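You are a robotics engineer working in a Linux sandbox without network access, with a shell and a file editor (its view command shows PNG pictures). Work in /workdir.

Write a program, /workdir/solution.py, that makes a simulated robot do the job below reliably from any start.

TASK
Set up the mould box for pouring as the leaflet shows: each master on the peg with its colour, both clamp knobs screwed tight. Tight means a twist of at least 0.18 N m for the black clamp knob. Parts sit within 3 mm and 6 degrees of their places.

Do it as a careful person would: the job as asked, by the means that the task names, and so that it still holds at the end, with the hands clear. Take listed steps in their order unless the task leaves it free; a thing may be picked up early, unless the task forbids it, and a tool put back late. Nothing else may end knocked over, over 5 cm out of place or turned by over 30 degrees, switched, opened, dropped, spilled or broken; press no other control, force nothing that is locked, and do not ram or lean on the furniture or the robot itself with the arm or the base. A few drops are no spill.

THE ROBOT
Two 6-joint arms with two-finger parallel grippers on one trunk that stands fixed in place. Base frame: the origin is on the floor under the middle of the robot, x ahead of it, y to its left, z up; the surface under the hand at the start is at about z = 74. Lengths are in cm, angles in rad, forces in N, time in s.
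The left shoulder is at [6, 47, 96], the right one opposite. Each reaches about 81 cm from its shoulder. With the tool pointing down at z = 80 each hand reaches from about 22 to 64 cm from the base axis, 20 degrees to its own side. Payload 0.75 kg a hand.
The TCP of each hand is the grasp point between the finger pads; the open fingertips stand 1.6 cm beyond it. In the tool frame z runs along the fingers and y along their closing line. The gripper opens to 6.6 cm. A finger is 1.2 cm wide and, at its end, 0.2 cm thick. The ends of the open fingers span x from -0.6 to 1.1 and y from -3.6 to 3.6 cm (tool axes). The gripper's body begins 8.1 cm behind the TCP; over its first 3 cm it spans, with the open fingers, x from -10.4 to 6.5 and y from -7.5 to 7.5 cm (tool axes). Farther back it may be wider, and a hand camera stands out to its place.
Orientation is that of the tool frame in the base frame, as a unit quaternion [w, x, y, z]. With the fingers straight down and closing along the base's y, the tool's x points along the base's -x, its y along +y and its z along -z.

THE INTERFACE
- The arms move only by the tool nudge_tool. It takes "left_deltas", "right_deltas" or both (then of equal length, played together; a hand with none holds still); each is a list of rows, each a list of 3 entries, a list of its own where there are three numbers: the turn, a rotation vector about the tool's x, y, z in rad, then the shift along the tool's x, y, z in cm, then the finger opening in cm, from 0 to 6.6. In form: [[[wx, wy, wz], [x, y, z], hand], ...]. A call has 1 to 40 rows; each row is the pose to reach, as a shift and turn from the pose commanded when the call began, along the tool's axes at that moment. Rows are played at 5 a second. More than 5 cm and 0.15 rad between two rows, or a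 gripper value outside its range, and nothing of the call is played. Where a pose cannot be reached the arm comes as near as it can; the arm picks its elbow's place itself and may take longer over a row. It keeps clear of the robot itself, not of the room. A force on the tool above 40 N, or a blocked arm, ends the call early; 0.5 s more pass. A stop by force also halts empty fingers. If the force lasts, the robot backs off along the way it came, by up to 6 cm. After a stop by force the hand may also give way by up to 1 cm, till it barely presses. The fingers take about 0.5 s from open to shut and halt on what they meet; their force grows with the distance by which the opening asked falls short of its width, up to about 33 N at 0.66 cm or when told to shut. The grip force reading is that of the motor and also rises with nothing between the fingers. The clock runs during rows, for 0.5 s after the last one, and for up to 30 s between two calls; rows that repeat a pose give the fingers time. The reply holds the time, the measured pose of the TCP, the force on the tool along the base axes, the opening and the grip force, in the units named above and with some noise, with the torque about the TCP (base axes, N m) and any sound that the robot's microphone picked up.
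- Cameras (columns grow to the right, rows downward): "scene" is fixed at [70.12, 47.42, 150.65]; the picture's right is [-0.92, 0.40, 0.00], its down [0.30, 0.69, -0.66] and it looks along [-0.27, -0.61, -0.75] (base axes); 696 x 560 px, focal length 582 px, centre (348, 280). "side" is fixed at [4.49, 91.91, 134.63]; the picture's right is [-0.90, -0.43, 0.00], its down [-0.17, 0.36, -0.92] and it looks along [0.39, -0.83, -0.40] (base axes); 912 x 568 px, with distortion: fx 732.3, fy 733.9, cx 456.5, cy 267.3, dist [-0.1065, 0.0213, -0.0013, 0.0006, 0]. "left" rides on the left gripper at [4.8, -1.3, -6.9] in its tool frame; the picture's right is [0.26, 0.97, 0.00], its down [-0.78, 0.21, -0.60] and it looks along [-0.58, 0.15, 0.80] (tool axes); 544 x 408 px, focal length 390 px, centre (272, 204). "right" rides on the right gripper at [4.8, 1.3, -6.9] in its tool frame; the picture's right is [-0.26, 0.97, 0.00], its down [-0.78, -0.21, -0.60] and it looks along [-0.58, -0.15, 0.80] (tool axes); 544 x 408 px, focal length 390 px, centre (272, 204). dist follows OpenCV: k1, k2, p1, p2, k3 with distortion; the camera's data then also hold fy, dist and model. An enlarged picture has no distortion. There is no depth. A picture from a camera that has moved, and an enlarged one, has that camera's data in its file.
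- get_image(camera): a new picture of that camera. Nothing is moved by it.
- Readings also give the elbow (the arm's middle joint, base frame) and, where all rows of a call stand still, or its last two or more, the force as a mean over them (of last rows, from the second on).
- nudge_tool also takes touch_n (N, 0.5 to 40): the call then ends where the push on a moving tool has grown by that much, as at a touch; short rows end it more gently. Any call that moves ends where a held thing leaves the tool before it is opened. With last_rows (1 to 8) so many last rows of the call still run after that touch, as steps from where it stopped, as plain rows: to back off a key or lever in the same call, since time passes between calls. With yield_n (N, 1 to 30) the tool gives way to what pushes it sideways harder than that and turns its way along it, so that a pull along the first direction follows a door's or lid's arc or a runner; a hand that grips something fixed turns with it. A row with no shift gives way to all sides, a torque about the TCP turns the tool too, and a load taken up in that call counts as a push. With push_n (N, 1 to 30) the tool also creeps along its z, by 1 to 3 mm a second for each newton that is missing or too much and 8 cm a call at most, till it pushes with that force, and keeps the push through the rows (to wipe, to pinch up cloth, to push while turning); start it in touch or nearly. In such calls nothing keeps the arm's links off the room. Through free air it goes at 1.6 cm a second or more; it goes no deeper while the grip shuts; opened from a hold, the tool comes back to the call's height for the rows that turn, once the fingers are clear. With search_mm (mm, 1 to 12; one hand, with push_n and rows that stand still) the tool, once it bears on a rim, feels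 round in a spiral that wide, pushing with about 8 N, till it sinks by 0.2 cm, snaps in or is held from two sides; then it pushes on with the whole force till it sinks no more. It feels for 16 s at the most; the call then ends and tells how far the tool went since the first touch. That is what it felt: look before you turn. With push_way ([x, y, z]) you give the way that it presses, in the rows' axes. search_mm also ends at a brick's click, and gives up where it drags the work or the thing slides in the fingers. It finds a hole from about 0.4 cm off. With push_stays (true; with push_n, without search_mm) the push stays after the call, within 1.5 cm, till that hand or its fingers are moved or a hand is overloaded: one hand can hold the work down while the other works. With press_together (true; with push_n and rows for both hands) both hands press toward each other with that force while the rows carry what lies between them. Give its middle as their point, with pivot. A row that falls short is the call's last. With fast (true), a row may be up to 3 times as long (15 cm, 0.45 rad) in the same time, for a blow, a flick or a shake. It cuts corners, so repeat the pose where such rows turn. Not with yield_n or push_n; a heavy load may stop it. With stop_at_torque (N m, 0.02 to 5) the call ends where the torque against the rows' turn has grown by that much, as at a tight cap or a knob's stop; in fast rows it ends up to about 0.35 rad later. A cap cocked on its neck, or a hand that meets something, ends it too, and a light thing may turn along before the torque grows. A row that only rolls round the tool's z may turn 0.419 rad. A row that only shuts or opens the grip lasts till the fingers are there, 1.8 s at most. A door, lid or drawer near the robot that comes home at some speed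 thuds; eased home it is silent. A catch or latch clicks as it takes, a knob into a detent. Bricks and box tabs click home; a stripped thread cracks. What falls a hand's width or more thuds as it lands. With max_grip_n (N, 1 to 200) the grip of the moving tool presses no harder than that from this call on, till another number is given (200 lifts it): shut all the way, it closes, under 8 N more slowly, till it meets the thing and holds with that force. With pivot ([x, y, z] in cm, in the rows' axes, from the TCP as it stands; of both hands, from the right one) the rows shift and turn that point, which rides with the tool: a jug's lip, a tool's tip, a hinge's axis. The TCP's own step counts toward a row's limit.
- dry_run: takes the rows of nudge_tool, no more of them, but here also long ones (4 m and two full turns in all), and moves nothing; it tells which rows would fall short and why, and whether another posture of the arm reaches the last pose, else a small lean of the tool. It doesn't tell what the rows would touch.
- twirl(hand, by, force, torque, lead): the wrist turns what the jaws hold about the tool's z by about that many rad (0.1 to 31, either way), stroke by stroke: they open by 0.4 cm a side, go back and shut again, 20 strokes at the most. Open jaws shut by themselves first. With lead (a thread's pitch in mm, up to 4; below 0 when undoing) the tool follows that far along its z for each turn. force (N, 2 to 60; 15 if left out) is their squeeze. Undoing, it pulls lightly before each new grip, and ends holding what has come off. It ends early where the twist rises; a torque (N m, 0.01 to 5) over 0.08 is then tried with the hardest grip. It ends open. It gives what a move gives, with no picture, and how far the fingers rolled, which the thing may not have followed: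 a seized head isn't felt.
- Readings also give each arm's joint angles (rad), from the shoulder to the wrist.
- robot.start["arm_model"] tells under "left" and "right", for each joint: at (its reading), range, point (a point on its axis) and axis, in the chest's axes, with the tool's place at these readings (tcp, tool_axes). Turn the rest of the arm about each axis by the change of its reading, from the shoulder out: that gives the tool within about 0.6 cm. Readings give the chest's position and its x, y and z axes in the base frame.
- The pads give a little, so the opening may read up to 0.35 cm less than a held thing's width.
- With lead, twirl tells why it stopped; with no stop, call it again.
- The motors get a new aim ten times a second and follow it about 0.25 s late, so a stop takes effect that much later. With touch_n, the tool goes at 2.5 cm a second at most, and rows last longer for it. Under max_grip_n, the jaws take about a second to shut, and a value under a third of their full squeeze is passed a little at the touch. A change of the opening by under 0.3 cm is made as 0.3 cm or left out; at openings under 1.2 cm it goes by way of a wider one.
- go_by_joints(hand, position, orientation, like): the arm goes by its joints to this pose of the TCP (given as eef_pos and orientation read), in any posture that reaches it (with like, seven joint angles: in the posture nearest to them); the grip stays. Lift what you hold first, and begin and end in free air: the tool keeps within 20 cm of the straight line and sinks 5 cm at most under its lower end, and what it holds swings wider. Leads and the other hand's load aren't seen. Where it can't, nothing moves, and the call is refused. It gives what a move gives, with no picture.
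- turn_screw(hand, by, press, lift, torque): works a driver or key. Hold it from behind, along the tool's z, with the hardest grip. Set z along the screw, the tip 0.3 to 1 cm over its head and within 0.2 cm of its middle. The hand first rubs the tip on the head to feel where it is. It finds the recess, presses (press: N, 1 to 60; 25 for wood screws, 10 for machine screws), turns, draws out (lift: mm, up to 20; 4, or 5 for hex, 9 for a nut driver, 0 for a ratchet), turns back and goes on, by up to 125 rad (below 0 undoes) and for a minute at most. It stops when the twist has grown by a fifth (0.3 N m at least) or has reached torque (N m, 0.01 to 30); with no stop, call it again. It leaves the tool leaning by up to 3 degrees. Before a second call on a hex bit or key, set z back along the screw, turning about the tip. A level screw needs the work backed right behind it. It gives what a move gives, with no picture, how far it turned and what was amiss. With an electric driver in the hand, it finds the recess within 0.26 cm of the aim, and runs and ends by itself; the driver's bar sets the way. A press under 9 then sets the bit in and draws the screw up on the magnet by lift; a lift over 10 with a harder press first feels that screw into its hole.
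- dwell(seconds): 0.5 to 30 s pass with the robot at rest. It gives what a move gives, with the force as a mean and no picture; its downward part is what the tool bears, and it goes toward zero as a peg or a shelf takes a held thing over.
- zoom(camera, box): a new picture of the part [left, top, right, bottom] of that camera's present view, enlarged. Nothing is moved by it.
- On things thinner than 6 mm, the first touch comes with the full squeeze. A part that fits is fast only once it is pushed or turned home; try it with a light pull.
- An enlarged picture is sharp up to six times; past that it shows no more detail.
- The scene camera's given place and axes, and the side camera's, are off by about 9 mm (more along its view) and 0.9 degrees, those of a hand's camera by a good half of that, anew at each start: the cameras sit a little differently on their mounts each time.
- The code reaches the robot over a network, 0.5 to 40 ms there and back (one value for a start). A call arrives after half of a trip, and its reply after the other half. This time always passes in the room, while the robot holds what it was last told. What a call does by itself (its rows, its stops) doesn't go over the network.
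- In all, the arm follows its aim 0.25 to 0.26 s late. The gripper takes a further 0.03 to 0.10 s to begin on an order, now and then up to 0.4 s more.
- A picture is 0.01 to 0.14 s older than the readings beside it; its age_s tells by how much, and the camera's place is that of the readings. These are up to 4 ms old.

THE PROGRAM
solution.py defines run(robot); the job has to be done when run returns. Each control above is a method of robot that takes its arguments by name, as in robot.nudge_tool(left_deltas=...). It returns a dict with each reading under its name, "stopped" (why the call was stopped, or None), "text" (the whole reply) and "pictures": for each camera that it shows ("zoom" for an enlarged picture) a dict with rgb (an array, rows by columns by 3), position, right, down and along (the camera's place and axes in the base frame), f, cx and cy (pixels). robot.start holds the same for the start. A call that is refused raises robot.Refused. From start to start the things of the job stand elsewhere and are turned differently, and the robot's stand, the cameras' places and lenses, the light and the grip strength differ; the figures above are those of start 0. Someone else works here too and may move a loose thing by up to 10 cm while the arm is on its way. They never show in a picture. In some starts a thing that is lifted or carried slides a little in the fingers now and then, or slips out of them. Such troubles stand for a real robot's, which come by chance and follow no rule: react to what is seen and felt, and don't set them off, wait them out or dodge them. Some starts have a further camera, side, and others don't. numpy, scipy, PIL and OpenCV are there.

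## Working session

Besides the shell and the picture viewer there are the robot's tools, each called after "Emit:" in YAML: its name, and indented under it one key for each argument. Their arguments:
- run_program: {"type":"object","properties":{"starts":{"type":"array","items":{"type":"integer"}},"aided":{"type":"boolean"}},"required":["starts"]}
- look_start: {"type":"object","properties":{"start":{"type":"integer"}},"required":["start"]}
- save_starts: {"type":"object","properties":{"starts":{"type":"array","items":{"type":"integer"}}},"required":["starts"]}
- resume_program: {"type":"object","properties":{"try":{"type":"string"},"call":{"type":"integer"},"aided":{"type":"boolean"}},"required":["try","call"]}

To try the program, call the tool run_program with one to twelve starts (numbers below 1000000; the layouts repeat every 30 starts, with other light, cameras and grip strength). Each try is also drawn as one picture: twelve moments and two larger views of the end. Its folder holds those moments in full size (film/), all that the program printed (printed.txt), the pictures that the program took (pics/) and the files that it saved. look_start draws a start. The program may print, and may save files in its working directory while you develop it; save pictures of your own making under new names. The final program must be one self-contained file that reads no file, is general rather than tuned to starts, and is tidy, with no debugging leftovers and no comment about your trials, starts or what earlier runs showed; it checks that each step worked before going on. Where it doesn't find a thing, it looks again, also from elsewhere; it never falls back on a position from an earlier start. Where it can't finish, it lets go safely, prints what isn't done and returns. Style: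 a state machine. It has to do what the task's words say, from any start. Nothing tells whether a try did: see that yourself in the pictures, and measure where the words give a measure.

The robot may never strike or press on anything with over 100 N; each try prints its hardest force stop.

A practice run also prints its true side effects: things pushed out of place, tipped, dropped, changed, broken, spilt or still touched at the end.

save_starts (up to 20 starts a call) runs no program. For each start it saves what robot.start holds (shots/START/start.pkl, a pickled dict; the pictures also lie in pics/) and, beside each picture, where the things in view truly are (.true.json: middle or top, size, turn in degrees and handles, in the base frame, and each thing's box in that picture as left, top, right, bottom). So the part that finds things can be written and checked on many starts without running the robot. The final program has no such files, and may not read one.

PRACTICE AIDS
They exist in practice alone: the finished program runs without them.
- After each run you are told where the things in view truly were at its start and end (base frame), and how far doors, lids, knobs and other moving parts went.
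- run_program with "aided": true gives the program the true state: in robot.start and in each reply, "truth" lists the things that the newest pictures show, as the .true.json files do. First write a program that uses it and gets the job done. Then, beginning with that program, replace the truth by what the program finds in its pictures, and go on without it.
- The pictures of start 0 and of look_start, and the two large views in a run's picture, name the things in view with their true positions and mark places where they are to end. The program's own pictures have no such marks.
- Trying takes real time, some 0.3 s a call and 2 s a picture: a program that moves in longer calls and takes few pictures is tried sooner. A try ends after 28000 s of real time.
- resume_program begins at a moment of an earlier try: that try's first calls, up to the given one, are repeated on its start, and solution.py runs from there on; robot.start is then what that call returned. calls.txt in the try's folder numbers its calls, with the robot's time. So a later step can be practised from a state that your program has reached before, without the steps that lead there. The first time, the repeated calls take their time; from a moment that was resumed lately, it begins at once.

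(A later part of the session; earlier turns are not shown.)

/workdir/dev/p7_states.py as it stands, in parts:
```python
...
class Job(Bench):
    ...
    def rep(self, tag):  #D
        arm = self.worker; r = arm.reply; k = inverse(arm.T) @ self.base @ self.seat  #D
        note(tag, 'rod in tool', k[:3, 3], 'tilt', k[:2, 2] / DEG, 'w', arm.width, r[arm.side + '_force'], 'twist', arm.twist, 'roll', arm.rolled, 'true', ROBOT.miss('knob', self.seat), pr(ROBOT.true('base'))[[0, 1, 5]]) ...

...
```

```bash
cd /workdir; cat dev/p0_head.py dev/p4_arm.py
```

```text
"""Sets up the mould box: masters, long walls, short walls, clamp cross, knobs, pouring cup.

Lengths are in cm, angles in rad, forces in N. Poses are 4 x 4 matrices in the robot's base frame.
"""
import collections
import copy
import functools
import itertools

import cv2
import numpy as np
from scipy.optimize import least_squares
from scipy.spatial import ConvexHull
from scipy.spatial.transform import Rotation

DEG = np.pi / 180
UP = np.array([0.0, 0.0, 1.0])


# ---------------------------------------------------------------- poses

def turn(vector):
    return cv2.Rodrigues(np.asarray(vector, float))[0]


def rotvec(R):
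    return Rotation.from_matrix(R).as_rotvec()


def pose(p=(0, 0, 0), R=None):
    T = np.eye(4)
    T[:3, 3] = p
    if R is not None:
        T[:3, :3] = R
    return T


def flat(x, y, z, yaw=0.0):
    return pose((x, y, z), turn(yaw * UP))


def inverse(T):
    return pose(-T[:3, :3].T @ T[:3, 3], T[:3, :3].T)


def apply(T, X):
    return np.asarray(X, float) @ T[:3, :3].T + T[:3, 3]


def shifted(T, d):
    return pose(T[:3, 3] + d, T[:3, :3])


def offset(A, B):
    """Shift and turn, in base axes, that take pose B to pose A."""
    return np.r_[A[:3, 3] - B[:3, 3], rotvec(A[:3, :3] @ B[:3, :3].T)]


def moved(T, d):
    return pose(T[:3, 3] + d[:3], turn(d[3:]) @ T[:3, :3])


def yaw_of(T):
    return np.arctan2(T[1, 0], T[0, 0])


def level(T, z):
    return flat(T[0, 3], T[1, 3], z, yaw_of(T))


def tilt_of(T):
    return np.arccos(np.clip(T[2, 2], -1, 1))


def wrap(angle, period=2 * np.pi):
    return (angle + period / 2) % period - period / 2


def norm(v):
    return float(np.linalg.norm(v))


def unit(v):
    return np.asarray(v, float) / (np.linalg.norm(v, axis=-1, keepdims=True) + 1e-12)


# ---------------------------------------------------------------- arms

class Chain:
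    """Kinematics of one arm's six joints."""

    MOVING = [0, 1, 3, 4, 5, 6]
    HAND, SPAN = 20.0, 59.4

    def __init__(self, model, chest):
        self.rest = np.array(model['at'])[self.MOVING]
        self.low, self.high = np.array(model['range'])[self.MOVING].T
        self.points = apply(chest, np.array(model['point'])[self.MOVING])
        self.axes = unit(np.array(model['axis'])[self.MOVING]) @ chest[:3, :3].T
        self.tool = chest @ pose(model['tcp'], Rotation.from_matrix(np.array(model['tool_axes']).T).as_matrix())
        self.shoulder = self.points[1]
        self.sense = np.sign(self.axes[5] @ self.tool[:3, 2])

    def forward(self, q):
        """The tool's pose and its Jacobian."""
        T, points, axes = np.eye(4), [], []
        for point, axis, angle in zip(self.points, self.axes, q - self.rest):
            points.append(apply(T, point))
            axes.append(T[:3, :3] @ axis)
            R = turn(axis * angle)
            T = T @ pose(point - R @ point, R)
        T = T @ self.tool
        return T, np.c_[np.cross(axes, T[:3, 3] - points), axes].T

    def near(self, T, q):
        """Joint angles for a pose, by Newton's method from q."""
        for _ in range(20):
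            X, J = self.forward(q)
            step = np.linalg.solve(J, offset(T, X))
            q = q + step * min(1, 0.5 / (np.abs(step).max() + 1e-12))
            if np.abs(step).max() < 1e-5:
                break
        return q

    def stretch(self, T):
        """Distance from the shoulder to the wrist."""
        return norm(T[:3, 3] - self.HAND * T[:3, 2] - self.shoulder)

    def strain(self, T):
        """A cost that grows as the arm nears its full stretch."""
        return max(self.stretch(T) - 56, 0) ** 2 / 6

    def solve(self, T):
        """Joint angles for a pose with the elbow up and the wrist bent down, or None if it is out of reach."""
        if not 24 < self.stretch(T) < self.SPAN:
            return None
        way = T[:3, 3] - self.HAND * T[:3, 2] - self.shoulder
        home = self.points[4] - self.shoulder
        waist = wrap(np.arctan2(way[1], way[0]) - np.arctan2(home[1], home[0])) * np.sign(self.axes[0, 2])
        q = np.array([self.rest[0] + waist, 0.6, 1.2, 0.0, 1.3, 0.0])
        X, J = self.forward(q)
        roll = J[3:, 5]
        q[5] = np.arctan2(np.cross(X[:3, 1], T[:3, 1]) @ roll, X[:3, 1] @ T[:3, 1])
        q = self.near(T, q)
        q[5] = wrap(q[5])
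        fits = np.abs(offset(T, self.forward(q)[0])).max() < 1e-3 and q[4] > 0.25 and abs(q[3]) < 1.4
        return q if fits and (q > self.low + 0.05).all() and (q < self.high - 0.05).all() else None


class Setback(Exception):
    """A move or a look that did not go as planned."""


class Arm:
    """Moves one arm, making up for the friction in its joints, and takes its pictures."""

    SLACK = np.array([0.16, 0.75, 0.36, 0.22, 0.3, 0.22]) * DEG

    def __init__(self, robot, side):
        self.robot, self.side, self.sign = robot, side, 1 if side == 'left' else -1
        chest = pose(robot.start['chest position'], np.array(robot.start['chest axes']).T)
        self.chain = Chain(robot.start['arm_model'][side], chest)
        self.frame = self.focal = None
        self.mount = nominal_mount(side)
        self.zero = np.zeros(6)
        self.lag = np.zeros(6)
        self.opening = 6.6
        self.read(robot.start)

    def read(self, reply):
        w, x, y, z = reply[self.side + '_orientation']
        T = pose(reply[self.side + '_eef_pos'], Rotation.from_quat([x, y, z, w]).as_matrix())
        self.q = self.chain.near(T, np.array(reply[self.side + '_joint angles'])[Chain.MOVING])
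        self.width = reply[self.side + '_gripper_width']
        self.stopped = reply.get('stopped')
        self.reply = reply

    @property
    def T(self):
        """Where the tool truly is."""
        return self.chain.forward(self.q + self.zero)[0]

    def joints(self, T):
        q = self.chain.solve(T)
        if q is None:
            raise Setback('a pose is out of reach')
        return q - self.zero

    def within(self, T):
        """The pose, drawn toward the shoulder as far as needed to be in reach."""
        for _ in range(60):
            if self.chain.stretch(T) < Chain.SPAN - 0.05:
                break
            T = shifted(T, 0.3 * unit((self.chain.shoulder - T[:3, 3]) * [1, 1, 0]))
        return T

    def aimed(self, point, T, distance):
        """The tool, turned like T, where its camera sees a point that far off between the open fingers."""
        eye = self.mount[:3, 3]
        return shifted(T, point - apply(T, eye + distance * unit([-4.8, -eye[1], 9.5])))

    def play(self, aims, opening=None, pressing=False, **options):
        """Commands these joint angles, one row each. lag is how far the command leads the joints."""
        self.opening = self.opening if opening is None else float(np.clip(opening, 0, 6.6))
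        aims = list(self.spaced([self.q + self.lag, *aims]))
        for first in range(0, len(aims), 40):
            part = aims[first:first + 40]
            origin = inverse(self.chain.forward(self.q + self.lag)[0])
            steps = [origin @ self.chain.forward(aim)[0] for aim in part]
            rows = [[rotvec(S[:3, :3]).tolist(), S[:3, 3].tolist(), self.opening] for S in steps]
            self.read(self.robot.nudge_tool(**{self.side + '_deltas': rows}, **options))
            self.lag = part[-1] - self.q
            if self.stopped:
                self.lag = np.zeros(6)
                if 'torque' in self.stopped:
                    return
                raise Setback(self.stopped)
            if not pressing:
                self.lag = np.clip(self.lag, -1.2 * self.SLACK, 1.2 * self.SLACK)

    def spaced(self, aims):
        """All but the first of these joint angles, with more in between where a step is too long for a row."""
        for a, b in zip(aims, aims[1:]):
            d = offset(self.chain.forward(b)[0], self.chain.forward(a)[0])
            count = int(max(norm(d[:3]) / 4.6, norm(d[3:]) / 0.14)) + 1
            yield from np.linspace(a, b, count + 1)[1:]

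    def follow(self, path, opening=None, **options):
        """Goes through these joint angles, each command leading by the joint's slack."""
        aims, last, lag = [], self.q, self.lag
        for q in path:
            way = np.clip((q - last) / (0.3 * self.SLACK), -1, 1)
            lag = np.clip(lag + np.abs(way) * (np.sign(way) * 0.9 * self.SLACK - lag), -self.SLACK, self.SLACK)
            aims.append(q + lag)
            last = q
        self.play(aims, opening, **options)

    def line(self, *poses, speed=3.0):
        """Joint angles along straight lines through these poses; speed is in cm a row."""
        path, q, T = [], self.q + self.zero, self.T
        for goal in poses:
            if self.chain.stretch(goal) > Chain.SPAN + 0.7:
                raise Setback('a pose is out of reach')
            d = offset(goal, T)
            count = int(max(norm(d[:3]) / speed, norm(d[3:]) / (0.035 * speed))) + 1
            for k in range(1, count + 1):
                q = self.chain.near(moved(T, d * k / count), q)
                path.append(q - self.zero)
            T = goal
        return path

    def move(self, *poses, speed=3.0, opening=None, **options):
        self.follow(self.line(*poses, speed=speed), opening, **options)

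    def swing(self, T, opening=None, speed=3.6):
        """Goes to a pose by the joints, starting and ending gently."""
        way = self.joints(T) - self.q
        poses = [self.chain.forward(self.q + way * s)[0] for s in np.linspace(0, 1, 13)]
        steps = np.array([offset(a, b) for a, b in zip(poses, poses[1:])])
        count = int(12 * max(np.linalg.norm(steps[:, :3], axis=1).max() / speed,
                             np.linalg.norm(steps[:, 3:], axis=1).max() / 0.125)) + 1
        pace = np.r_[0.5, np.ones(count), 0.6, 0.25] if count > 2 else np.ones(count)
        self.follow([self.q + way * s for s in np.cumsum(pace) / pace.sum()], opening)
        if norm(offset(T, self.T)[:3]) > 3:
            raise Setback('the arm fell short')

    def settle(self, T, tolerance=0.12, tries=4):
        for _ in range(tries):
            d = offset(T, self.T)
            if norm(d[:3]) < tolerance and norm(d[3:]) < 0.7 * DEG:
                return
            self.move(T)

    def grip(self, opening, **options):
        self.play([self.q + self.lag], opening, pressing=True, **options)

    def drag(self, T):
        """Draws a gripped thing over the table to a pose of the tool, then slackens the pull."""
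        aim = T
        for _ in range(3):
            self.move(aim, speed=1.2, pressing=True)
            short = offset(T, self.T) * [1, 1, 0, 0, 0, 1]
            note('dragged', po(self.T, T), self.reply[self.side + '_force'])  #D
            if norm(short[:2]) < 0.6 and abs(short[5]) < 0.08:
                break
            aim = moved(aim, 0.6 * np.clip(short, [-3, -3, 0, 0, 0, -0.2], [3, 3, 0, 0, 0, 0.2]))
        self.play([self.q + self.lag / 2, self.q])

    def trim(self, held, goal, play, half, tries=14):
        """Lines a held part up, so that lowering the shoulder alone takes it to its goal within the given play.

        The turn about the upright counts by what it shifts at the distance half from the part's middle.
        """
        weight = np.zeros((4, 6))
        weight[:2, :3] = goal[:3, :2].T / np.array(play)[:, None]
        weight[2, 2], weight[3, 5] = 1000, half / play[1]
        for attempt in range(tries):
            X, J = self.chain.forward(self.q + self.zero)
            part = X @ held
            J[:3] += np.cross(J[3:].T, part[:3, 3] - X[:3, 3]).T
            J, error = weight @ J, weight @ offset(goal, part)
            left = error - J[:, 1] * error[2] / J[2, 1]
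            if np.hypot(left[0], abs(left[1]) + abs(left[3])) < 0.6:
                break
            # The waist moves smoothly and the wrist in jerks, so the wrist is used only where needed.
            for joints in ([0, 1], [0, 1, 4], [0, 1, 5], [0, 1, 4, 5]):
                need = np.zeros(6)
                need[joints] = np.linalg.lstsq(J[:, joints], error, rcond=None)[0]
                left = error - J @ need
                if np.hypot(left[0], abs(left[1]) + abs(left[3])) < 0.45:
                    break
            need[1] = 0
            way = np.sign(need)
            lead = np.maximum(way * self.lag + np.minimum(np.abs(need), 0.12 * DEG), np.abs(need) + 0.7 * self.SLACK)
            self.play([self.q + np.where(np.abs(need) > 0.015 * DEG, way * lead, 0.5 * self.lag)], pressing=True)
        note('trim', attempt, left)  #D

    def lower(self, depth, rows=3):
        """Lowers the tool by the shoulder alone; the other joints stay stuck."""
        lever = self.chain.forward(self.q)[1][2, 1]
        step = np.array([0, 1, 0, 0, 0, 0]) * (-depth / lever)
        lag = np.where(step != 0, np.sign(step) * self.SLACK, 0.3 * self.lag)
        self.play([self.q + lag + step * k / rows for k in range(1, rows + 1)], pressing=True)

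    def roll(self, angle, step=0.41, **options):
        """Turns the tool about its own axis; the other joints stay stuck."""
        count = int(abs(angle) / step) + 1
        rows = [[[0, 0, angle * k / count], [0, 0, 0], self.opening] for k in range(1, count + 1)]
        aim = self.q + self.lag + np.array([0, 0, 0, 0, 0, self.chain.sense * angle])
        self.read(self.robot.nudge_tool(**{self.side + '_deltas': rows}, **options))
        self.lag = np.zeros(6) if self.stopped else aim - self.q

    @property
    def rolled(self):
        """How far the tool is turned clockwise from the middle of its range."""
        return self.chain.sense * self.q[5]

    @property
    def twist(self):
        """The torque that resists a clockwise turn of the tool."""
        return -float(np.dot(self.reply[self.side + '_ft_torque'], self.T[:3, 2]))

    def look(self, point=None, zoom=1.0):
        """A picture of the hand's camera, enlarged round a point if one is given."""
        if point is None:
            picture = self.robot.get_image(camera=self.side)['pictures'][self.side]
        else:
            size = self.frame
            P = apply(inverse(self.T @ self.mount), point)
            middle = np.clip(size / 2 + self.focal * P[:2] / P[2], size / zoom / 2, size - size / zoom / 2)
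            box = np.r_[middle - size / zoom / 2, middle + size / zoom / 2]
            picture = self.robot.zoom(camera=self.side, box=box.tolist())['pictures']['zoom']
        return View(picture, self.T @ self.mount, [(finger_solids(self.width), self.T)])

    def preview(self, T, opening):
        """What the camera would frame with the tool at T."""
        blank = dict(rgb=np.zeros((*self.frame[::-1], 3)), f=self.focal, cx=self.frame[0] / 2, cy=self.frame[1] / 2)
        return View(blank, T @ self.mount, [(finger_solids(opening), T)])

    def find_mount(self):
        """Finds where the camera sits on the hand, from the outline of the open fingers."""
        view = self.look()
        self.frame, self.focal = view.size, view.f
        view.T, view.fixed = nominal_mount(self.side), []
        fingers = finger_solids(self.width)
        starts = [pose((x, y, z)) for x in (-0.6, 0, 0.6) for y in (-0.25, 0.25) for z in (-0.8, 0, 0.8)]
        fit = max((Fit([view], fingers, np.eye(4), [0.5, 0.5, 0.6, 0.006, 0.006, 0.006], reaches=(30, 14, 6, 3), start=s)
                   for s in starts), key=lambda f: f.support)
        self.mount = inverse(fit.T) @ view.T
        note('mount', self.side, offset(fit.T, np.eye(4)), fit.support)  #D
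        return fit.support > 0.93


class Calibration:
    """Kalman filter for the zero errors of both arms' joints and the base's place (x, y, yaw)."""

    SLOTS = {'left': slice(0, 6), 'right': slice(6, 12)}

    def __init__(self, arms):
        self.arms = arms
        self.x, self.P = np.zeros(15), np.eye(15)
        for side, arm in arms.items():
            # The errors turn the hand by degrees but shift its fingertips by millimetres only.
            reach = arm.chain.forward(np.array([arm.chain.rest[0], 0.6, 1.2, 0.0, 1.3, 0.0]))[1][:3] / 0.6
            spread = np.diag(1 / (np.array([2, 1, 1.5, 4, 3, 3]) * DEG) ** 2)
            self.P[self.SLOTS[side], self.SLOTS[side]] = np.linalg.inv(spread + reach.T @ reach)

    def forget_base(self):
        self.P[12:], self.P[:, 12:] = 0, 0
        self.P[12:, 12:] = np.eye(3)

    def learn(self, arm, fit):
        """Takes in a sight of the base from where the arm stands, and returns the base's pose."""
        seen = inverse(arm.T) @ fit.T
        if self.P[12, 12] > 0.9:
            self.x[12:] = *fit.T[:2, 3], yaw_of(fit.T)

        def miss(x):
            return offset(arm.chain.forward(arm.q + x[self.SLOTS[arm.side]])[0] @ seen, flat(x[12], x[13], PLATE, x[14]))

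        r = miss(self.x)
        H = np.array([(miss(self.x + 1e-4 * e) - r) / 1e-4 for e in np.eye(15)]).T
        noise = 25 * np.linalg.inv(fit.information) + np.diag(np.r_[0.05, 0.05, 0.05, 0.002, 0.002, 0.002] ** 2)
        S = H @ self.P @ H.T + noise
        note('learn', arm.side, r * [1, 1, 1, 57, 57, 57], 'chi', r @ np.linalg.solve(S, r))  #D
        gain = self.P @ H.T @ np.linalg.inv(S)
        self.x -= gain @ r
        self.P -= gain @ H @ self.P
        for side, each in self.arms.items():
            each.zero = self.x[self.SLOTS[side]].copy()
        return flat(self.x[12], self.x[13], PLATE, self.x[14])
```

```bash
cd /workdir; cat dev/p6_job.py dev/d_debug.py
```

```text
# ---------------------------------------------------------------- the workbench

STATION = np.array([28.6, -0.3])
CRUISE = 84.5
BASE = SHAPES['base']
PLATFORM = [block('finger', (-30, 17), (-70, 70), (TABLE, 83.3))], np.eye(4)


class Thing:
    """A part, its pose as last seen and, while it is held, its arm and its pose in the tool frame."""

    def __init__(self, kind, T):
        self.kind, self.T = kind, T
        self.arm = self.held = None

    @property
    def body(self):
        return SHAPES[self.kind], self.arm.T @ self.held if self.arm else self.T


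class Bench:
    """What is known of the things on the table, and the looks, plans and moves that the states are made of."""

    def __init__(self, robot):
        self.arms = {side: Arm(robot, side) for side in ('left', 'right')}
        self.calibration = Calibration(self.arms)
        self.base = None
        self.loose = []
        self.done = set()
        self.step = self.thing = self.seat = self.rise = None
        self.missed = []

    def other(self, arm):
        return self.arms['left' if arm.side == 'right' else 'right']

    def load(self, arm):
        return self.thing if self.thing and self.thing.arm is arm else None

    def holds(self):
        width = self.thing.arm.width
        return width > 0.12 and abs(width + 0.1 - KINDS[self.thing.kind].width) < 0.5

    def missing(self):
        """The kinds of part that are still to be fitted and whose place is not known."""
        wanted = collections.Counter(kind for k, (kind, _) in enumerate(STEPS) if k not in self.done)
        return list(wanted - collections.Counter(t.kind for t in self.loose))

    def box(self, B=None):
        """The base and the parts that are in place."""
        B = self.base if B is None else B
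        return [(BASE, B)] + [(SHAPES[STEPS[k][0]], B @ STEPS[k][1]) for k in sorted(self.done)]

    def assembly(self):
        """The base and the parts in place as one body."""
        return BASE + [solid.moved(STEPS[k][1], 0.2) for k in sorted(self.done) for solid in SHAPES[STEPS[k][0]]]

    def around(self, thing=None):
        return [t.body for t in self.loose if t is not thing] + self.box()

    def goal(self, rise, aside=(0, 0)):
        """The tool's pose for the held part that far over its seat."""
        return self.base @ self.seat @ pose([*aside, rise]) @ inverse(self.thing.held)

    def progress(self):
        """The current part's pose relative to its seat."""
        return inverse(self.base @ self.seat) @ self.thing.body[1]

    # ------------------------------------------------------------ moving about

    def raised(self, arm, T):
        """The pose, lifted so that the hand and its load pass over everything on the table."""
        thing = self.load(arm)
        bodies = [hand(T, 6.6)] + ([(SHAPES[thing.kind], T @ thing.held)] if thing else [])
        return arm.within(shifted(T, max(CRUISE - lowest(bodies), 0) * UP))

    def travel(self, arm, T, opening=6.6):
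        start, end = self.raised(arm, arm.T), self.raised(arm, T)
        if start[2, 3] > arm.T[2, 3] + 0.5:
            arm.move(start)
        arm.swing(end, None if self.load(arm) else opening)
        if end[2, 3] > T[2, 3] + 0.1:
            arm.move(T)

    def park(self, arm):
        T = tool((33, 36 * arm.sign, 94))
        if norm(offset(T, arm.T)[:3]) > 3:
            self.travel(arm, T)

    def make_room(self, arm, T):
        """Parks the other arm if it is near the place where this one is to go."""
        other = self.other(arm)
        if arm.sign * (T[1, 3] - other.T[1, 3]) < 22 or arm.sign * T[1, 3] < 4:
            self.park(other)

    def watch(self, worker, part, grasp, distance):
        """Puts the other arm's camera beside the base where it sees most of a part, clear of the hand at work."""
        arm, working, options = self.other(worker), hand(part[1] @ grasp, 3.0), []
        for yaw, pitch in itertools.product((1.0, 1.3, 1.6, 1.9, 2.2, 2.5), (0.35, 0.55)):
            T = arm.aimed(self.base[:3, 3] + 3.5 * UP, tool(yaw=-arm.sign * yaw, pitch=pitch), distance)
            own = hand(T, 6.6)
            if arm.chain.solve(T) is not None and lowest([own]) > CRUISE and clearance([own], [working]) > 2.9:
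                count = len(Outline(arm.preview(T, 6.6), *part, self.box() + [working], spacing=2).points)
                options.append((count * (1.2 if norm(offset(T, arm.T)[:3]) < 2 else 1), T))
        if not options:
            raise Setback('no place to watch the base from')
        T = max(options, key=lambda o: o[0])[1]
        if norm(offset(T, arm.T)[:3]) > 2:
            if worker.sign * (worker.T[1, 3] - self.base[1, 3]) < 4:
                self.park(worker)
            self.travel(arm, T)

    # ------------------------------------------------------------ seeing

    def overlook(self, point, distance=38):
        """A picture of the table round a point, by the arm that is better placed."""
        options, point = [], np.r_[point[:2], TABLE + 1]
        for arm, share, pitch in itertools.product(self.arms.values(), (0.5, 1, 0), (0, 0.2, -0.2, 0.4, -0.4, -0.6)):
            way = point - arm.chain.shoulder
            T = arm.aimed(point, tool(yaw=share * np.arctan2(way[1], way[0]), pitch=pitch), distance)
            if T[0, 3] > 22 and arm.chain.solve(T) is not None:
                options.append((norm(way) / 15 + abs(pitch) + abs(share - 0.5) + arm.chain.strain(T), arm, T))
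        if not options:
            return None
        _, arm, T = min(options, key=lambda o: o[0])
        self.make_room(arm, T)
        self.travel(arm, T)
        return arm.look()

    def see_base(self, view, others=()):
        """Fits the base in a picture, searching round its last known place if need be."""
        solids = self.assembly()
        fit = Fit([view], solids, self.base, [1, 1, 1, 0.03, 0.03, 0.1], others, WIDE)
        if fit.support < 0.75:
            starts = sweep(view, solids, self.base, 11, np.arange(-5, 6) * 0.12)
            fit = max([fit] + [Fit([view], solids, T, [1, 1, 1, 0.03, 0.03, 0.1], others, WIDE) for T in starts], key=lambda f: f.support)
        note('base', fit.support, fit.count, po(fit.T, self.base)); show('base', view, [(solids, fit.T), *others])  #D
        return fit if fit.support > 0.6 else None

    def learn(self, arm):
        """Looks at the base, and learns from it where the base and the hand truly are."""
        fit = self.see_base(arm.look())
        if fit:
            self.base = self.calibration.learn(arm, fit)
        return fit is not None

    def see(self, arm, thing):
        """Looks at a loose part where it was last seen; tells whether it is still there."""
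        view, solids, others = arm.look(), SHAPES[thing.kind], self.around(thing)
        tilt = 0.01 if abs(thing.T[2, 2]) > 0.98 else 0.1
        spread = spread_of(thing.kind, thing.T, 1, 0.3, tilt, 0.1)
        fits = [Fit([view], solids, thing.T, spread, others, WIDE)]
        if fits[0].support < 0.7:
            fits += [Fit([view], solids, T, spread, others, WIDE) for T in sweep(view, solids, thing.T, 2.5)]
        fit = max(fits, key=lambda f: f.support)
        note('see', thing.kind, fit.support, fit.count, po(fit.T, thing.T)); show(thing.kind, view, [(solids, fit.T), *others])  #D
        if fit.support > 0.5:
            thing.T = fit.T
        return fit.support > 0.5

    def fit_held(self, views, others, spread):
        """Fits the current part near where it should be, or farther off if it has slid in the fingers."""
        thing = self.thing
        solids, guess = thing.body
        fit = Fit(views, solids, guess, spread, others, WIDE)
        if thing.arm and fit.support < 0.75:
            axes = np.kron(np.eye(2), thing.arm.T[:3, :3])
            slide = spread + axes @ np.diag(np.square([0.5, 0.05, 0.5, 0.003, 0.15, 0.003])) @ axes.T
            slid = Fit(views, solids, guess, slide, others, (30, *WIDE))
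            note('  slid?', fit.support, slid.support, po(slid.T, fit.T))  #D
            if slid.support > fit.support + 0.12:
                return slid
        return fit

    def measure(self, arm, spread):
        """Finds the base and the current part from both hands at once; tells whether both were seen."""
        thing, watcher = self.thing, self.other(arm)
        far, near = watcher.look(self.base[:3, 3] + 3.5 * UP, 1.6), arm.look()
        far.fixed += [hand(arm.T, arm.width)]
        seen = self.see_base(far, [thing.body])
        if seen is None:
            raise Setback('the base is not where it was')
        base = Fit([near], self.assembly(), seen.T, [0.15, 0.15, 0.15, 0.005, 0.005, 0.005], [thing.body], WIDE)
        self.base = base.T if base.support > 0.6 else seen.T
        far.T = self.base @ inverse(seen.T) @ far.T
        far.fixed[0] = far.fixed[0][0], self.base @ inverse(seen.T) @ watcher.T
        fit = self.fit_held([far, near], self.box(), spread)
        note('measure near base', base.support, base.count, po(base.T, seen.T), thing.kind, fit.support, fit.count, po(fit.T, thing.body[1]))  #D
        show('far', far, [(SHAPES[thing.kind], fit.T), *self.box()]); show('near', near, [(SHAPES[thing.kind], fit.T), *self.box()])  #D
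        if fit.support > 0.35:
            thing.T = fit.T
            thing.held = inverse(arm.T) @ fit.T
        return fit.support > 0.35

    # ------------------------------------------------------------ planning

    def seats(self, arm, kind, grasp):
        """Ways to bring a part, held so, to its seat: (cost, the part's pose in the base's frame, rise at release)."""
        found = []
        for yaw in KINDS[kind].turns:
            seat = STEPS[self.step][1] @ flat(0, 0, 0, yaw)
            T = self.base @ seat @ grasp
            q = arm.chain.solve(shifted(T, (KINDS[kind].entry + 1) * UP))
            if q is None:
                continue
            for rise in np.arange(0, KINDS[kind].drop + 0.1, 0.5):
                body = hand(shifted(T, rise * UP), KINDS[kind].width + 0.7)
                gap = min(clearance([body], self.around(self.thing) + [PLATFORM]), lowest([body]) - PLATE + 0.2)
                if gap > 0.25:
                    blind = 0.0 if KINDS[kind].half else max(-(seat @ grasp)[:2, 0] @ seat[:2, 3], 0) / 4
                    cost = 0.6 * rise + 0.6 / gap + 0.2 * abs(q[5]) + 0.1 * abs(q[5] - arm.q[5]) + blind + arm.chain.strain(T)
                    found.append((cost, seat, rise))
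                    break
        return found

    def plan(self, thing):
        """The best arm, grasp and sideways lean for taking a part to its seat, or None."""
        kind, options, plans, seating = KINDS[thing.kind], [], [], {}
        for arm in self.arms.values():
            for cost, grasp in grasps(thing.kind):
                for lean in (0, 4, -4, 8, -8, 12, -12, 16, -16) if 'wall' in thing.kind else (0,):
                    grip = pose(apply(grasp, TIP))
                    leaning = grip @ pose(R=turn([lean * DEG, 0, 0])) @ inverse(grip) @ grasp
                    T = thing.T @ leaning
                    if T[2, 2] < -0.5 and arm.chain.stretch(shifted(T, 5 * UP)) < Chain.SPAN:
                        tried = sum(norm(offset(T, X) * [0.2, 0.2, 0.2, 1, 1, 1]) < 0.4 for X in self.missed)
                        options.append((cost + abs(lean) / 3 + arm.chain.strain(T) + 2 * tried, arm, grasp, leaning))
        for cost, arm, grasp, leaning in sorted(options, key=lambda o: o[0]):
            if plans and cost + 1 > min(p[0] for p in plans):
                break
            T = thing.T @ leaning
            q = arm.chain.solve(T)
            if q is None or lowest([hand(T, 6.6)]) < TABLE + 0.05:
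                continue
            gap = clearance([hand(back(T, d), kind.width + 1.6) for d in (0, 3)], self.around(thing) + [PLATFORM])
            if gap > 0.2:
                alike = arm.side, *(grasp if kind.half else grasp[2]).round(2).flat
                if alike not in seating:
                    seating[alike] = min((s[0] for s in self.seats(arm, thing.kind, grasp)), default=None)
                if seating[alike] is not None:
                    plans.append((cost + 0.6 / gap + 0.3 * abs(q[5]) + seating[alike], arm, grasp, leaning))
        return min(plans, key=lambda p: p[0])[1:] if plans else None

    def within_reach(self):
        """Whether each seat lies in reach of the arm on whose side its part waits."""
        for kind, seat in STEPS:
            arm = self.arms['right' if kind in ('cross', 'knob', 'cup') else 'left']
            if arm.chain.stretch(tool(apply(self.base @ seat, [0, 0, 6 if 'wall' in kind else 3]))) > Chain.SPAN - 0.5:
                return False
        return -1.7 < self.base[0, 3] - STATION[0] < 3

    def plan_drag(self):
        """The arm, its grasp on a post and the base's poses on the way to the station."""
        B, options = self.base, []
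        askew = wrap(yaw_of(B) + 0.2, np.pi)
        goals = [flat(*STATION, PLATE, yaw_of(B) - askew + np.clip(askew, -0.15, 0.15))]
        if B[0, 3] > STATION[0] + 3:
            goals.insert(0, flat(STATION[0] + 1, B[1, 3], PLATE, yaw_of(B)))
        for arm, sx, sy, k, pitch in itertools.product(self.arms.values(), (-1, 1), (-1, 1), range(4), (0, 0.2, -0.2, 0.4, -0.4, 0.6, -0.6)):
            grasp = tool((5.9 * sx, 3.68 * sy, 2.6), k * np.pi / 2, pitch)
            count, last = -1, None
            for G in [B] + goals:
                q = arm.chain.solve(shifted(G @ grasp, 5 * UP))
                if q is None or (last is not None and abs(q[5] - last[5]) > 2.6) or clearance([hand(G @ grasp, 3.2)], [PLATFORM]) < 0.5:
                    break
                count, last = count + 1, q
            if count > 0 and clearance([hand(grasp, 3.2)], self.box(np.eye(4))) > 0.25:
                lever, way = apply(B @ grasp, TIP)[:2] - B[:2, 3], unit(goals[0][:2, 3] - B[:2, 3])
                trailing = -0.4 * lever @ way if len(goals) > 1 else 0
                options.append((-3 * count + 3 * abs(pitch) + trailing, arm, grasp, goals[:count]))
        if not options:
            raise Setback('no grasp on the base')
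        return min(options, key=lambda o: o[0])[1:]
import pickle, time
np.set_printoptions(precision=2, suppress=True, linewidth=220)
CLOCK = [0.0, 0, 0]; LAGS = []
def note(*a):
    with open('log.txt', 'a') as f:
        print(f'{CLOCK[0]:6.1f}', *[round(float(x), 3) if isinstance(x, (float, np.floating)) else x for x in a], file=f)
def show(name, view, bodies=(), extra=None):
    CLOCK[1] += 1
    im = np.clip(view.rgb, 0, 255).astype(np.uint8)[:, :, ::-1].copy()
    bodies = list(bodies)
    for k, (S, T) in enumerate(bodies):
        o = Outline(view, S, T, bodies[:k] + bodies[k + 1:], spacing=6)
        if not len(o.points) or k > 3: continue
        o.search(3); g, m, _ = o.match(T, 1.2)
        for u, gg, mm in zip(o.pixel, g, m):
            cv2.circle(im, tuple(np.round(u * 8).astype(int)), 7, (0, 255, 0) if abs(gg) < 1.5 and mm > .08 else (255, 0, 255), -1, cv2.LINE_AA, 3)
    f = f'v{CLOCK[1]:03d}_{name.replace(" ", "_")}'
    cv2.imwrite(f + '.jpg', im, [cv2.IMWRITE_JPEG_QUALITY, 90])
    d = {k: v for k, v in view.__dict__.items() if k not in ('rgb', 'fixed', 'logs', 'hidden')}
    pickle.dump(dict(view=d, rgb=view.rgb.astype(np.uint8), poses=[T for S, T in bodies], extra=extra,
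                     fixed=[([(s.material, s.points, s.weight) for s in S], T) for S, T in view.fixed]), open(f + '.pkl', 'wb'))
class Spy:
    def __init__(self, robot):
        self.seen = {}; self.robot = robot; self.start = robot.start; self.Refused = robot.Refused; self.truth = robot.start.get('truth'); CLOCK[0] = robot.start.get('time', 0)
    def __getattr__(self, name):
        def call(**k):
            r = getattr(self.robot, name)(**k); CLOCK[2] += 1
            if r.get('time') is not None: CLOCK[0] = r['time']
            if r.get('truth'): self.truth = r['truth']
            if r.get('stopped'): note('STOPPED', name, r['stopped'])
            for line in r.get('text', '').split('\n'):
                if not line.startswith(('left_', 'right_', 'time', 'chest', 'stop', 'stops')) and 'joints allow' not in line and name not in ('zoom', 'get_image') and line.strip(): note('TEXT', line[:400])
            return r
        return call
    def true(self, name, i=0):
        if not self.truth: return np.eye(4)
        self.get_image(camera='scene')
        t = [t for t in self.truth if all(w in t['name'] for w in name.split())]
        if not t: return np.eye(4)
        t = t[i]
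        return flat(*t['centre'][:2], t['foot_top_z'][0] + 1.4 * (name == 'base'), t['yaw'] * DEG)
    def all(self):
        self.get_image(camera='scene'); out = []
        for t in self.truth:
            self.seen[t['name'] + str(sum(u['name'] == t['name'] for u in out))] = t; out.append(t)
        return [(k, flat(*t['centre'][:2], t['foot_top_z'][0], t['yaw'] * DEG)) for t in out for k in KINDS if all(w in t['name'] for w in k.split())]
    def nearest(self, kind, T):
        c = apply(T, middle(kind)); t = min((t for t in self.truth or [] if all(w in t['name'] for w in kind.split())), key=lambda t: norm(t['centre'] - c), default=None)
        return t and (t['centre'] - c, t.get('size'))
    def miss(self, kind, seat):
        if not self.truth: return None
        A = self.all(); t = [t for t in self.truth if 'base' in t['name']]
        if not t: return None
        t = t[0]; S = flat(*t['centre'][:2], PLATE, t['yaw'] * DEG) @ seat
        return min((pr(inverse(S) @ T) for k, T in A if k == kind), key=lambda d: norm(d[:3]), default=None)
def debug_robot(robot):
    global ROBOT
    ROBOT = Spy(robot); return ROBOT
class Pk(pickle.Pickler):
    def persistent_id(self, o):
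        if o is ROBOT: return 'robot'
        if isinstance(o, type) and o.__name__ in globals() and globals()[o.__name__] is o and o.__name__ in ('Job', 'Arm', 'Chain', 'Calibration', 'Thing', 'Solid', 'View'): return o.__name__
    def reducer_override(self, o):
        import copyreg
        if type(o).__name__ in ('Job', 'Arm', 'Chain', 'Calibration', 'Thing', 'Solid', 'View'): return copyreg._reconstructor, (type(o), object, None), o.__dict__
        return NotImplemented
class Upk(pickle.Unpickler):
    def persistent_load(self, k): return ROBOT if k == 'robot' else globals()[k]
def debug_save(state):
    note(f'== {state.__name__} call {CLOCK[2]} cpu {time.process_time():.0f} v{CLOCK[1] + 1}')
    with open(f's{CLOCK[2]:04d}.pkl', 'wb') as f: Pk(f).dump((state.__self__, state.__name__, CLOCK[2], CLOCK[0]))
RESUME = None
def debug_resume(robot, state):
    if not RESUME: return state
    job, name, CLOCK[2], CLOCK[0] = Upk(open(RESUME[0], 'rb')).load()
    fresh = state.__self__
    for k, v in fresh.__dict__.items(): job.__dict__.setdefault(k, v)
    for arm in job.arms.values():
        if getattr(arm, 'frame', None) is None:
            v = arm.look(); arm.frame, arm.focal = v.size, v.f
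    return getattr(job, RESUME[1] or name) if not callable(RESUME[1]) else RESUME[1](job)
def pr(T): return np.r_[T[:3, 3], rotvec(T[:3, :3]) / DEG]
def po(A, B): return offset(A, B) * [1, 1, 1, 57.3, 57.3, 57.3]
```

```bash
cd /workdir; for s in 40 41 51; do echo == $s; W=170 ./l 027_start$s | grep STRIP | awk 'NR%2==1' | sed 's/rod in tool//' ; done
```

```text
== 40
 556.7 STRIP  [0.4 -0.02 1.98] tilt [-0.21 0.25] w 2.74 [-2.0, -3.7, 13.2] twist 0.03 roll -0.958 true [-0.03 0.01 0. 0. 0. 26.] [29. -2. -21.]
 558.8 STRIP  [0.38 -0.02 1.91] tilt [0. 0.17] w 2.72 [-1.2, -3.9, 12.8] twist 0.19 roll -0.877 true [-0.03 0.01 0. 0. 0. 26.] [29. -2. -21.]
 560.9 STRIP  [0.4 -0.01 1.87] tilt [-0.05 0.07] w 2.72 [0.9, 0.6, 13.1] twist 0.32 roll -0.792 true [-0.03 0.01 0. 0. 0. 23.] [29. -2. -21.]
 563.1 STRIP  [0.41 -0.02 1.85] tilt [-0.01 -0.07] w 2.74 [1.7, 1.9, 11.7] twist 0.411 roll -0.69 true [-0.03 0.01 0. 0. 0. 19.] [29. -2. -21.]
 565.2 STRIP  [0.41 -0.01 1.84] tilt [-0.15 -0.26] w 2.74 [1.6, 1.3, 7.9] twist 0.479 roll -0.605 true [-0.03 0.01 0. 0. 0. 15.] [29. -2. -21.]
 567.5 STRIP  [0.4 -0.04 1.78] tilt [-0.1 -0.14] w 2.77 [0.8, 0.3, 8.8] twist 0.36 roll -0.489 true [-0.03 0.01 0. 0. 0. 12.] [29. -2. -21.]
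 569.7 STRIP  [0.37 -0.01 1.72] tilt [-0.11 -0.13] w 2.77 [1.4, 4.4, 12.0] twist 0.242 roll -0.376 true [-0.03 0.01 0. 0. 0. 9.] [29. -2. -21.]
 571.8 STRIP  [0.36 -0.03 1.72] tilt [-0.21 0.13] w 2.77 [1.6, 2.8, 7.8] twist 0.26 roll -0.286 true [-0.03 0.01 0. 0. 0. 4.] [29. -2. -21.]
 574.0 STRIP  [0.36 -0.03 1.7] tilt [-0.2 0.15] w 2.77 [1.8, 2.4, 7.3] twist 0.25 roll -0.189 true [-0.03 0.01 0. 0. 0. -1.] [29. -2. -21.]
 576.1 STRIP  [0.35 -0.03 1.7] tilt [-0.13 -0.08] w 2.77 [2.2, 1.7, 9.9] twist 0.3 roll -0.088 true [-0.03 0.01 0. 0. 0. -6.] [29. -2. -21.]
 578.3 STRIP  [0.34 -0.03 1.69] tilt [-0.13 -0.06] w 2.8 [2.4, 1.9, 7.3] twist 0.269 roll 0.02 true [-0.03 0.01 0. 0. 0. -9.] [29. -2. -21.]
 580.4 STRIP  [0.34 -0.04 1.69] tilt [-0.23 -0.11] w 2.77 [1.0, 1.8, 7.0] twist 0.189 roll 0.129 true [-0.03 0.01 0. 0. 0. -10.] [29. -2. -21.]
 582.7 STRIP  [0.4 -0.03 1.71] tilt [-0.13 -0.03] w 2.74 [2.7, 1.8, 7.3] twist 0.319 roll 0.211 true [-0.03 0.01 0. 0. 0. -10.] [29. -2. -21.]
== 41
 550.1 STRIP  [0.39 0.08 2.06] tilt [-0.3 0.48] w 2.72 [-1.8, -9.6, 18.8] twist 0.26 roll -0.976 true [0.07 -0.02 0. 0. 0. 149.] [28.6 -2.1 1.]
 552.0 STRIP  [0.4 0.09 2.05] tilt [-0.3 0.5] w 2.72 [-2.0, -9.6, 17.7] twist 0.18 roll -0.966 true [0.07 -0.02 0. 0. 0. 149.] [28.6 -2.1 1.]
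 553.9 STRIP  [0.4 0.08 2.05] tilt [-0.09 0.45] w 2.72 [-2.3, -9.5, 18.2] twist 0.17 roll -0.958 true [0.07 -0.02 0. 0. 0. 148.] [28.6 -2.1 1.]
 555.9 STRIP  [0.41 0.09 2.05] tilt [-0.09 0.46] w 2.72 [-1.6, -9.7, 17.4] twist 0.16 roll -0.953 true [0.07 -0.02 0. 0. 0. 148.] [28.6 -2.1 1.]
 557.8 STRIP  [0.41 0.08 2.05] tilt [-0.2 0.52] w 2.72 [-2.2, -9.9, 18.2] twist 0.28 roll -0.944 true [0.07 -0.02 0. 0. 0. 147.] [28.6 -2.1 1.]
 559.8 STRIP  [0.42 0.08 2.04] tilt [-0.06 0.62] w 2.72 [-2.2, -10.1, 18.3] twist 0.22 roll -0.93 true [0.07 -0.02 0. 0. 0. 147.] [28.6 -2.1 1.]
 561.7 STRIP  [0.43 0.08 2.02] tilt [0.1 0.61] w 2.74 [-1.0, -9.5, 16.7] twist 0.4 roll -0.849 true [0.07 -0.02 0. 0. 0. 143.] [28.6 -2.1 1.]
 563.6 STRIP  [0.45 0.07 2.01] tilt [0.07 0.64] w 2.74 [0.6, -6.0, 17.7] twist 0.39 roll -0.784 true [0.07 -0.02 0. 0. 0. 139.] [28.6 -2.1 1.]
 565.6 STRIP  [0.48 0.05 1.98] tilt [0.2 0.57] w 2.75 [-0.2, -5.0, 14.2] twist 0.399 roll -0.677 true [0.07 -0.02 0. 0. 0. 137.] [28.6 -2.1 1.]
 567.6 STRIP  [0.54 0.01 1.93] tilt [0.24 0.54] w 2.77 [0.3, -3.8, 11.3] twist 0.36 roll -0.576 true [0.07 -0.02 0. 0. 0. 136.] [28.6 -2.1 1.]
 569.5 STRIP  [0.58 -0.01 1.87] tilt [0.16 0.33] w 2.77 [0.2, -1.8, 11.5] twist 0.29 roll -0.462 true [0.07 -0.02 0. 0. 0. 135.] [28.6 -2.1 1.]
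 571.4 STRIP  [0.68 -0. 1.82] tilt [-0.1 0.24] w 2.75 [1.6, 0.8, 10.0] twist 0.17 roll -0.358 true [0.07 -0.02 0. 0. 0. 135.] [28.6 -2.1 1.]
 573.4 STRIP  [0.69 -0.02 1.78] tilt [-0.06 0.2] w 2.72 [2.0, 2.1, 12.1] twist 0.211 roll -0.256 true [0.07 -0.02 0. 0. 0. 135.] [28.6 -2.1 1.]
== 51
 560.5 STRIP  [0.24 0.07 1.73] tilt [0.18 0.49] w 2.77 [-4.6, -7.7, 11.1] twist 0.159 roll -0.963 true [-0.06 0.12 0. 0. 0. 26.] [29.6 -2.7 -156.]
 562.5 STRIP  [0.24 0.05 1.72] tilt [0.43 0.55] w 2.77 [-4.4, -8.3, 10.0] twist 0.149 roll -0.857 true [-0.06 0.12 0. 0. 0. 21.] [29.6 -2.7 -156.]
 564.6 STRIP  [0.26 0.05 1.72] tilt [0.68 0.74] w 2.77 [-5.9, -10.6, 11.4] twist 0.206 roll -0.765 true [-0.06 0.12 0. 0. 0. 15.] [29.6 -2.7 -156.]
 566.7 STRIP  [0.25 0.05 1.72] tilt [0.58 0.46] w 2.77 [0.4, -0.8, 14.4] twist 0.212 roll -0.668 true [-0.06 0.12 0. 0. 0. 10.] [29.6 -2.7 -156.]
 568.8 STRIP  [0.25 0.03 1.73] tilt [0.7 0.45] w 2.77 [-3.3, -8.8, 11.5] twist 0.202 roll -0.568 true [-0.06 0.12 0. 0. 0. 4.] [29.6 -2.7 -156.]
 570.9 STRIP  [0.26 0.02 1.73] tilt [0.65 0.27] w 2.77 [-3.8, -7.9, 11.0] twist 0.251 roll -0.476 true [-0.06 0.12 0. 0. 0. -1.] [29.6 -2.7 -156.]
 573.0 STRIP  [0.26 0. 1.73] tilt [0.77 0.25] w 2.77 [-3.9, -8.1, 11.4] twist 0.26 roll -0.371 true [-0.06 0.12 0. 0. 0. -7.] [29.6 -2.7 -156.]
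 575.1 STRIP  [0.26 -0. 1.73] tilt [0.98 0.28] w 2.77 [-4.9, -10.1, 10.8] twist 0.29 roll -0.276 true [-0.06 0.12 0. 0. 0. -12.] [29.6 -2.7 -156.]
 577.2 STRIP  [0.28 -0.03 1.74] tilt [0.76 0.11] w 2.77 [-4.9, -8.4, 9.8] twist 0.291 roll -0.18 true [-0.06 0.12 0. 0. 0. -18.] [29.6 -2.7 -156.]
 579.3 STRIP  [0.27 -0.05 1.75] tilt [0.66 0.18] w 2.77 [-3.6, -8.7, 10.3] twist 0.351 roll -0.087 true [-0.06 0.12 0. 0. 0. -23.] [29.6 -2.7 -156.]
 581.4 STRIP  [0.27 -0.07 1.75] tilt [0.79 0.13] w 2.77 [-3.4, -9.1, 10.0] twist 0.384 roll 0.017 true [-0.06 0.12 0. 0. 0. -29.] [29.6 -2.7 -156.]
 583.5 STRIP  [0.27 -0.08 1.74] tilt [0.56 -0.] w 2.77 [-3.8, -7.5, 10.7] twist 0.371 roll 0.113 true [-0.06 0.12 0. 0. 0. -34.] [29.6 -2.7 -156.]
 585.6 STRIP  [0.25 -0.09 1.74] tilt [0.69 -0.07] w 2.77 [1.3, -0.4, 13.9] twist 0.353 roll 0.215 true [-0.06 0.12 0. 0. 0. -40.] [29.6 -2.7 -156.]
```

```bash
cd /workdir; ls runs/027_start40 | grep -v '^v[0-9]\|^s[0-9]' ; grep -h TEXT runs/027*/log.txt | cut -c8-200 | sort | uniq -c | sort -rn | head; grep -il crack runs/*/log.txt runs/*/calls.txt runs/*/printed.txt; tail -5 runs/027_start40/calls.txt
```

```text
calls.txt
film
film.png
log.txt
pics
printed.txt
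solution.py
      1 TEXT right hand out of reach, approached as far as the arm can: row 5 (row 5: the arm would meet the robot's body; short by 0.8 cm and 0.035 rad)
628 582.8 s get_image
629 582.8 s get_image
630 583.6 s nudge_tool
631 584.5 s nudge_tool
632 585.7 s nudge_tool
```

```bash
cd /workdir; W=150 ./l 027_start51 | grep -E "turned|tighten rod|relaxed|==|STOP|SETB" | sed 's/rod in tool//;s/tilt \[[^]]*\]//' | awk '$1>200' | cut -c1-140 | head -90
```

```text
 200.6 turned  [0.57 0.04 1.99]  w 2.77 [1.4, 3.1, 0.5] twist 0.011 roll 2.825 true [0. 0.01 0.5 0. 0. -86.] [29.6 -2.4 -
 220.0 turned  [0.56 -0. 1.89]  w 2.82 [1.5, 1.6, 0.0] twist 0.08 roll 2.86 true [0. 0.01 0.4 0. 0. -51.] [29.6 -2.4 -154
 238.8 turned  [0.5 0.11 1.98]  w 2.75 [-0.2, -1.3, -2.0] twist 0.02 roll 2.855 true [-0.01 -0.06 0.3 0. 0. 2.] [29.5 -2.
 262.2 turned  [0.48 0.02 1.71]  w 2.77 [2.7, 4.3, -3.0] twist 0.049 roll 2.85 true [-0.01 -0.06 0.3 0. 0. 34.] [29.5 -2.3
 282.5 turned  [0.45 0.03 1.88]  w 2.82 [0.0, 0.0, 0.0] twist 0.05 roll 2.883 true [-0.01 -0.06 0.2 0. 0. 69.] [29.5 -2.4 
 303.1 turned  [0.34 0.03 1.87]  w 2.86 [1.1, 2.7, -0.3] twist 0.08 roll 2.855 true [0.1 0.04 0.1 0. 0. 103.] [29.5 -2.4 -1
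 326.5 turned  [0.26 0.13 1.85]  w 2.84 [1.6, 3.3, -0.4] twist 0.09 roll 2.855 true [-0.01 -0.06 0. 0. 0. 172.] [29.4 -2.3 
 335.3 STOPPED nudge_tool stopped in row 4 (right hand): the torque grew by the amount asked; the commanded pose is now the measured one
 335.3 turned  [0.49 -0.02 1.96]  w 2.86 [-0.2, -1.2, -0.6] twist -0.111 roll -2.484 true [-0.01 -0.06 0. 0. 0. 172.] [29.4
 335.3 == tighten call 241 cpu 30 v60
 343.6 tighten  [0.22 -0.12 1.85]  w 2.75 [2.3, 4.8, -0.5] twist 0.201 roll -1.006 true [-0.01 -0.06 0. 0. 0. 171.] [29.4 -
 344.7 tighten  [0.2 -0.12 1.85]  w 2.75 [2.5, 2.7, 0.7] twist 0.291 roll -0.968 true [-0.01 -0.06 0. 0. 0. 169.] [29.4 -2.4
 345.7 tighten  [0.2 -0.12 1.86]  w 2.75 [2.0, 1.6, -2.3] twist 0.31 roll -0.938 true [-0.01 -0.06 0. 0. 0. 167.] [29.4 -2.
 346.6 relaxed  [0.2 -0.12 1.86]  w 2.75 [-1.5, -1.6, -0.6] twist -0.031 roll -0.937 true [-0.01 -0.06 0. 0. 0. 167.] [29.4
 348.8 == next_step call 267 cpu 31 v63
 348.8 == pick call 267 cpu 31 v63
 362.3 == carry call 278 cpu 32 v66
 369.0 == insert call 282 cpu 33 v67
 374.1 == screw call 289 cpu 33 v70
 394.4 turned  [0.39 0. 2.14]  w 2.77 [1.9, 2.5, -6.2] twist 0.05 roll 2.843 true [0.06 0.01 0.6 0. 0. -82.] [29.4 -2.4 -
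 418.3 turned  [0.66 -0.11 1.79]  w 2.77 [2.7, 1.2, -0.2] twist 0.091 roll 2.86 true [-0.05 0.17 0.5 0. 0. -54.] [29.4 -2.5 
 437.8 turned  [0.45 -0.03 1.89]  w 2.77 [4.6, 7.5, -0.3] twist 0.029 roll 2.845 true [0.05 -0.04 0.4 0. 0. -21.] [29.4 -2
 460.1 turned  [0.36 -0.02 2.04]  w 2.77 [-1.5, -2.0, -6.7] twist 0.05 roll 2.854 true [0.01 0.09 0.3 0. 0. 7.] [29.5 -2.
 478.9 turned  [0.66 -0.14 1.81]  w 2.77 [3.1, 1.8, -0.1] twist 0.02 roll 2.861 true [0.07 0.1 0.2 0. 0. 37.] [29.5 -2.7 
 500.6 turned  [0.67 -0.14 1.96]  w 2.77 [1.1, -1.0, -0.7] twist 0.02 roll 2.847 true [0.12 -0.03 0.1 0. 0. 69.] [29.5 -2.
 519.7 turned  [0.39 -0. 1.84]  w 2.77 [4.5, 6.3, 0.5] twist 0.03 roll 2.855 true [0.06 0.05 0. 0. 0. 98.] [29.5 -2.8 -157
 531.7 STOPPED nudge_tool stopped in row 15 (right hand): the torque grew by the amount asked; the commanded pose is now the measured one
 531.7 turned  [-0.48 0.03 2.05]  w 2.75 [1.3, 2.7, 2.3] twist -0.1 roll -1.184 true [-0.06 0.12 0. 0. 0. 38.] [29.6 -2.7 -
 531.7 == tighten call 410 cpu 42 v94
 538.1 tighten  [0.47 -0.01 2.02]  w 2.77 [-2.8, -3.1, 2.9] twist 0.211 roll -0.99 true [0.06 0.05 0. 0. 0. 39.] [29.6 -2.7 -
 539.1 tighten  [0.46 -0.01 2.02]  w 2.77 [-1.6, -2.3, 2.1] twist 0.222 roll -0.959 true [0.06 0.05 0. 0. 0. 37.] [29.6 -2.
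 540.2 tighten  [0.48 -0. 2.02]  w 2.77 [-6.4, -9.1, 1.8] twist 0.23 roll -0.916 true [0.06 0.05 0. 0. 0. 35.] [29.6 -2.7 -
 541.2 tighten  [0.49 -0.01 2.02]  w 2.75 [-1.7, -3.8, 3.7] twist 0.21 roll -0.88 true [0.06 0.05 0. 0. 0. 34.] [29.6 -2.7 -
 542.3 tighten  [0.53 0.01 2.]  w 2.75 [0.1, 3.3, 5.2] twist 0.171 roll -0.834 true [0.06 0.05 0. 0. 0. 34.] [29.6 -2.7 -15
 543.3 tighten  [0.52 0.02 1.99]  w 2.73 [1.2, 2.6, 7.9] twist 0.151 roll -0.788 true [0.06 0.05 0. 0. 0. 34.] [29.6 -2.7 
 544.4 tighten  [0.52 0.02 1.99]  w 2.73 [1.4, 2.9, 8.9] twist 0.191 roll -0.755 true [0.06 0.05 0. 0. 0. 34.] [29.6 -2.7 
 545.4 tighten  [0.54 0.01 1.97]  w 2.71 [2.0, 2.7, 6.1] twist 0.271 roll -0.72 true [0.06 0.05 0. 0. 0. 33.] [29.6 -2.7 -
 546.5 tighten  [0.54 0.01 1.97]  w 2.71 [0.6, 2.1, 8.2] twist 0.261 roll -0.684 true [0.06 0.05 0. 0. 0. 31.] [29.6 -2.7 -
 547.7 tighten  [0.56 0.01 1.97]  w 2.71 [-2.0, -1.1, 4.4] twist 0.33 roll -0.646 true [0.06 0.05 0. 0. 0. 29.] [29.6 -2.
 548.5 relaxed  [0.56 0. 1.97]  w 2.71 [-2.7, -2.9, -1.4] twist -0.06 roll -0.643 true [0.06 0.05 0. 0. 0. 29.] [29.6 -2.
```

```bash
cd /workdir; ls runs | tr '\n' ' '; echo; grep -c twirl runs/*/calls.txt | grep -v ':0'; grep -l twirl dev/*.py dev/old/* 2>/dev/null
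```

```text
003_start4 004_start2 005_start2 006_start0 006_start1 006_start17 006_start2 006_start20 006_start3 006_start5 006_start8 007_start10 007_start2 007_start6 008_start17 009_start2 010_start2 011_start2 012_start1 012_start2 013_start2 014_start2 015_start2 016_start2 017_start2 018_start2 019_start2 020_start2 021_start2 022_start2 023_start2 023_start31 023_start36 024_start33 024_start34 024_start35 024_start37 024_start38 024_start39 025_start40 025_start41 025_start42 025_start43 026_start21 027_start40 027_start41 027_start51 
runs/022_start2/calls.txt:2
dev/t11.py
```

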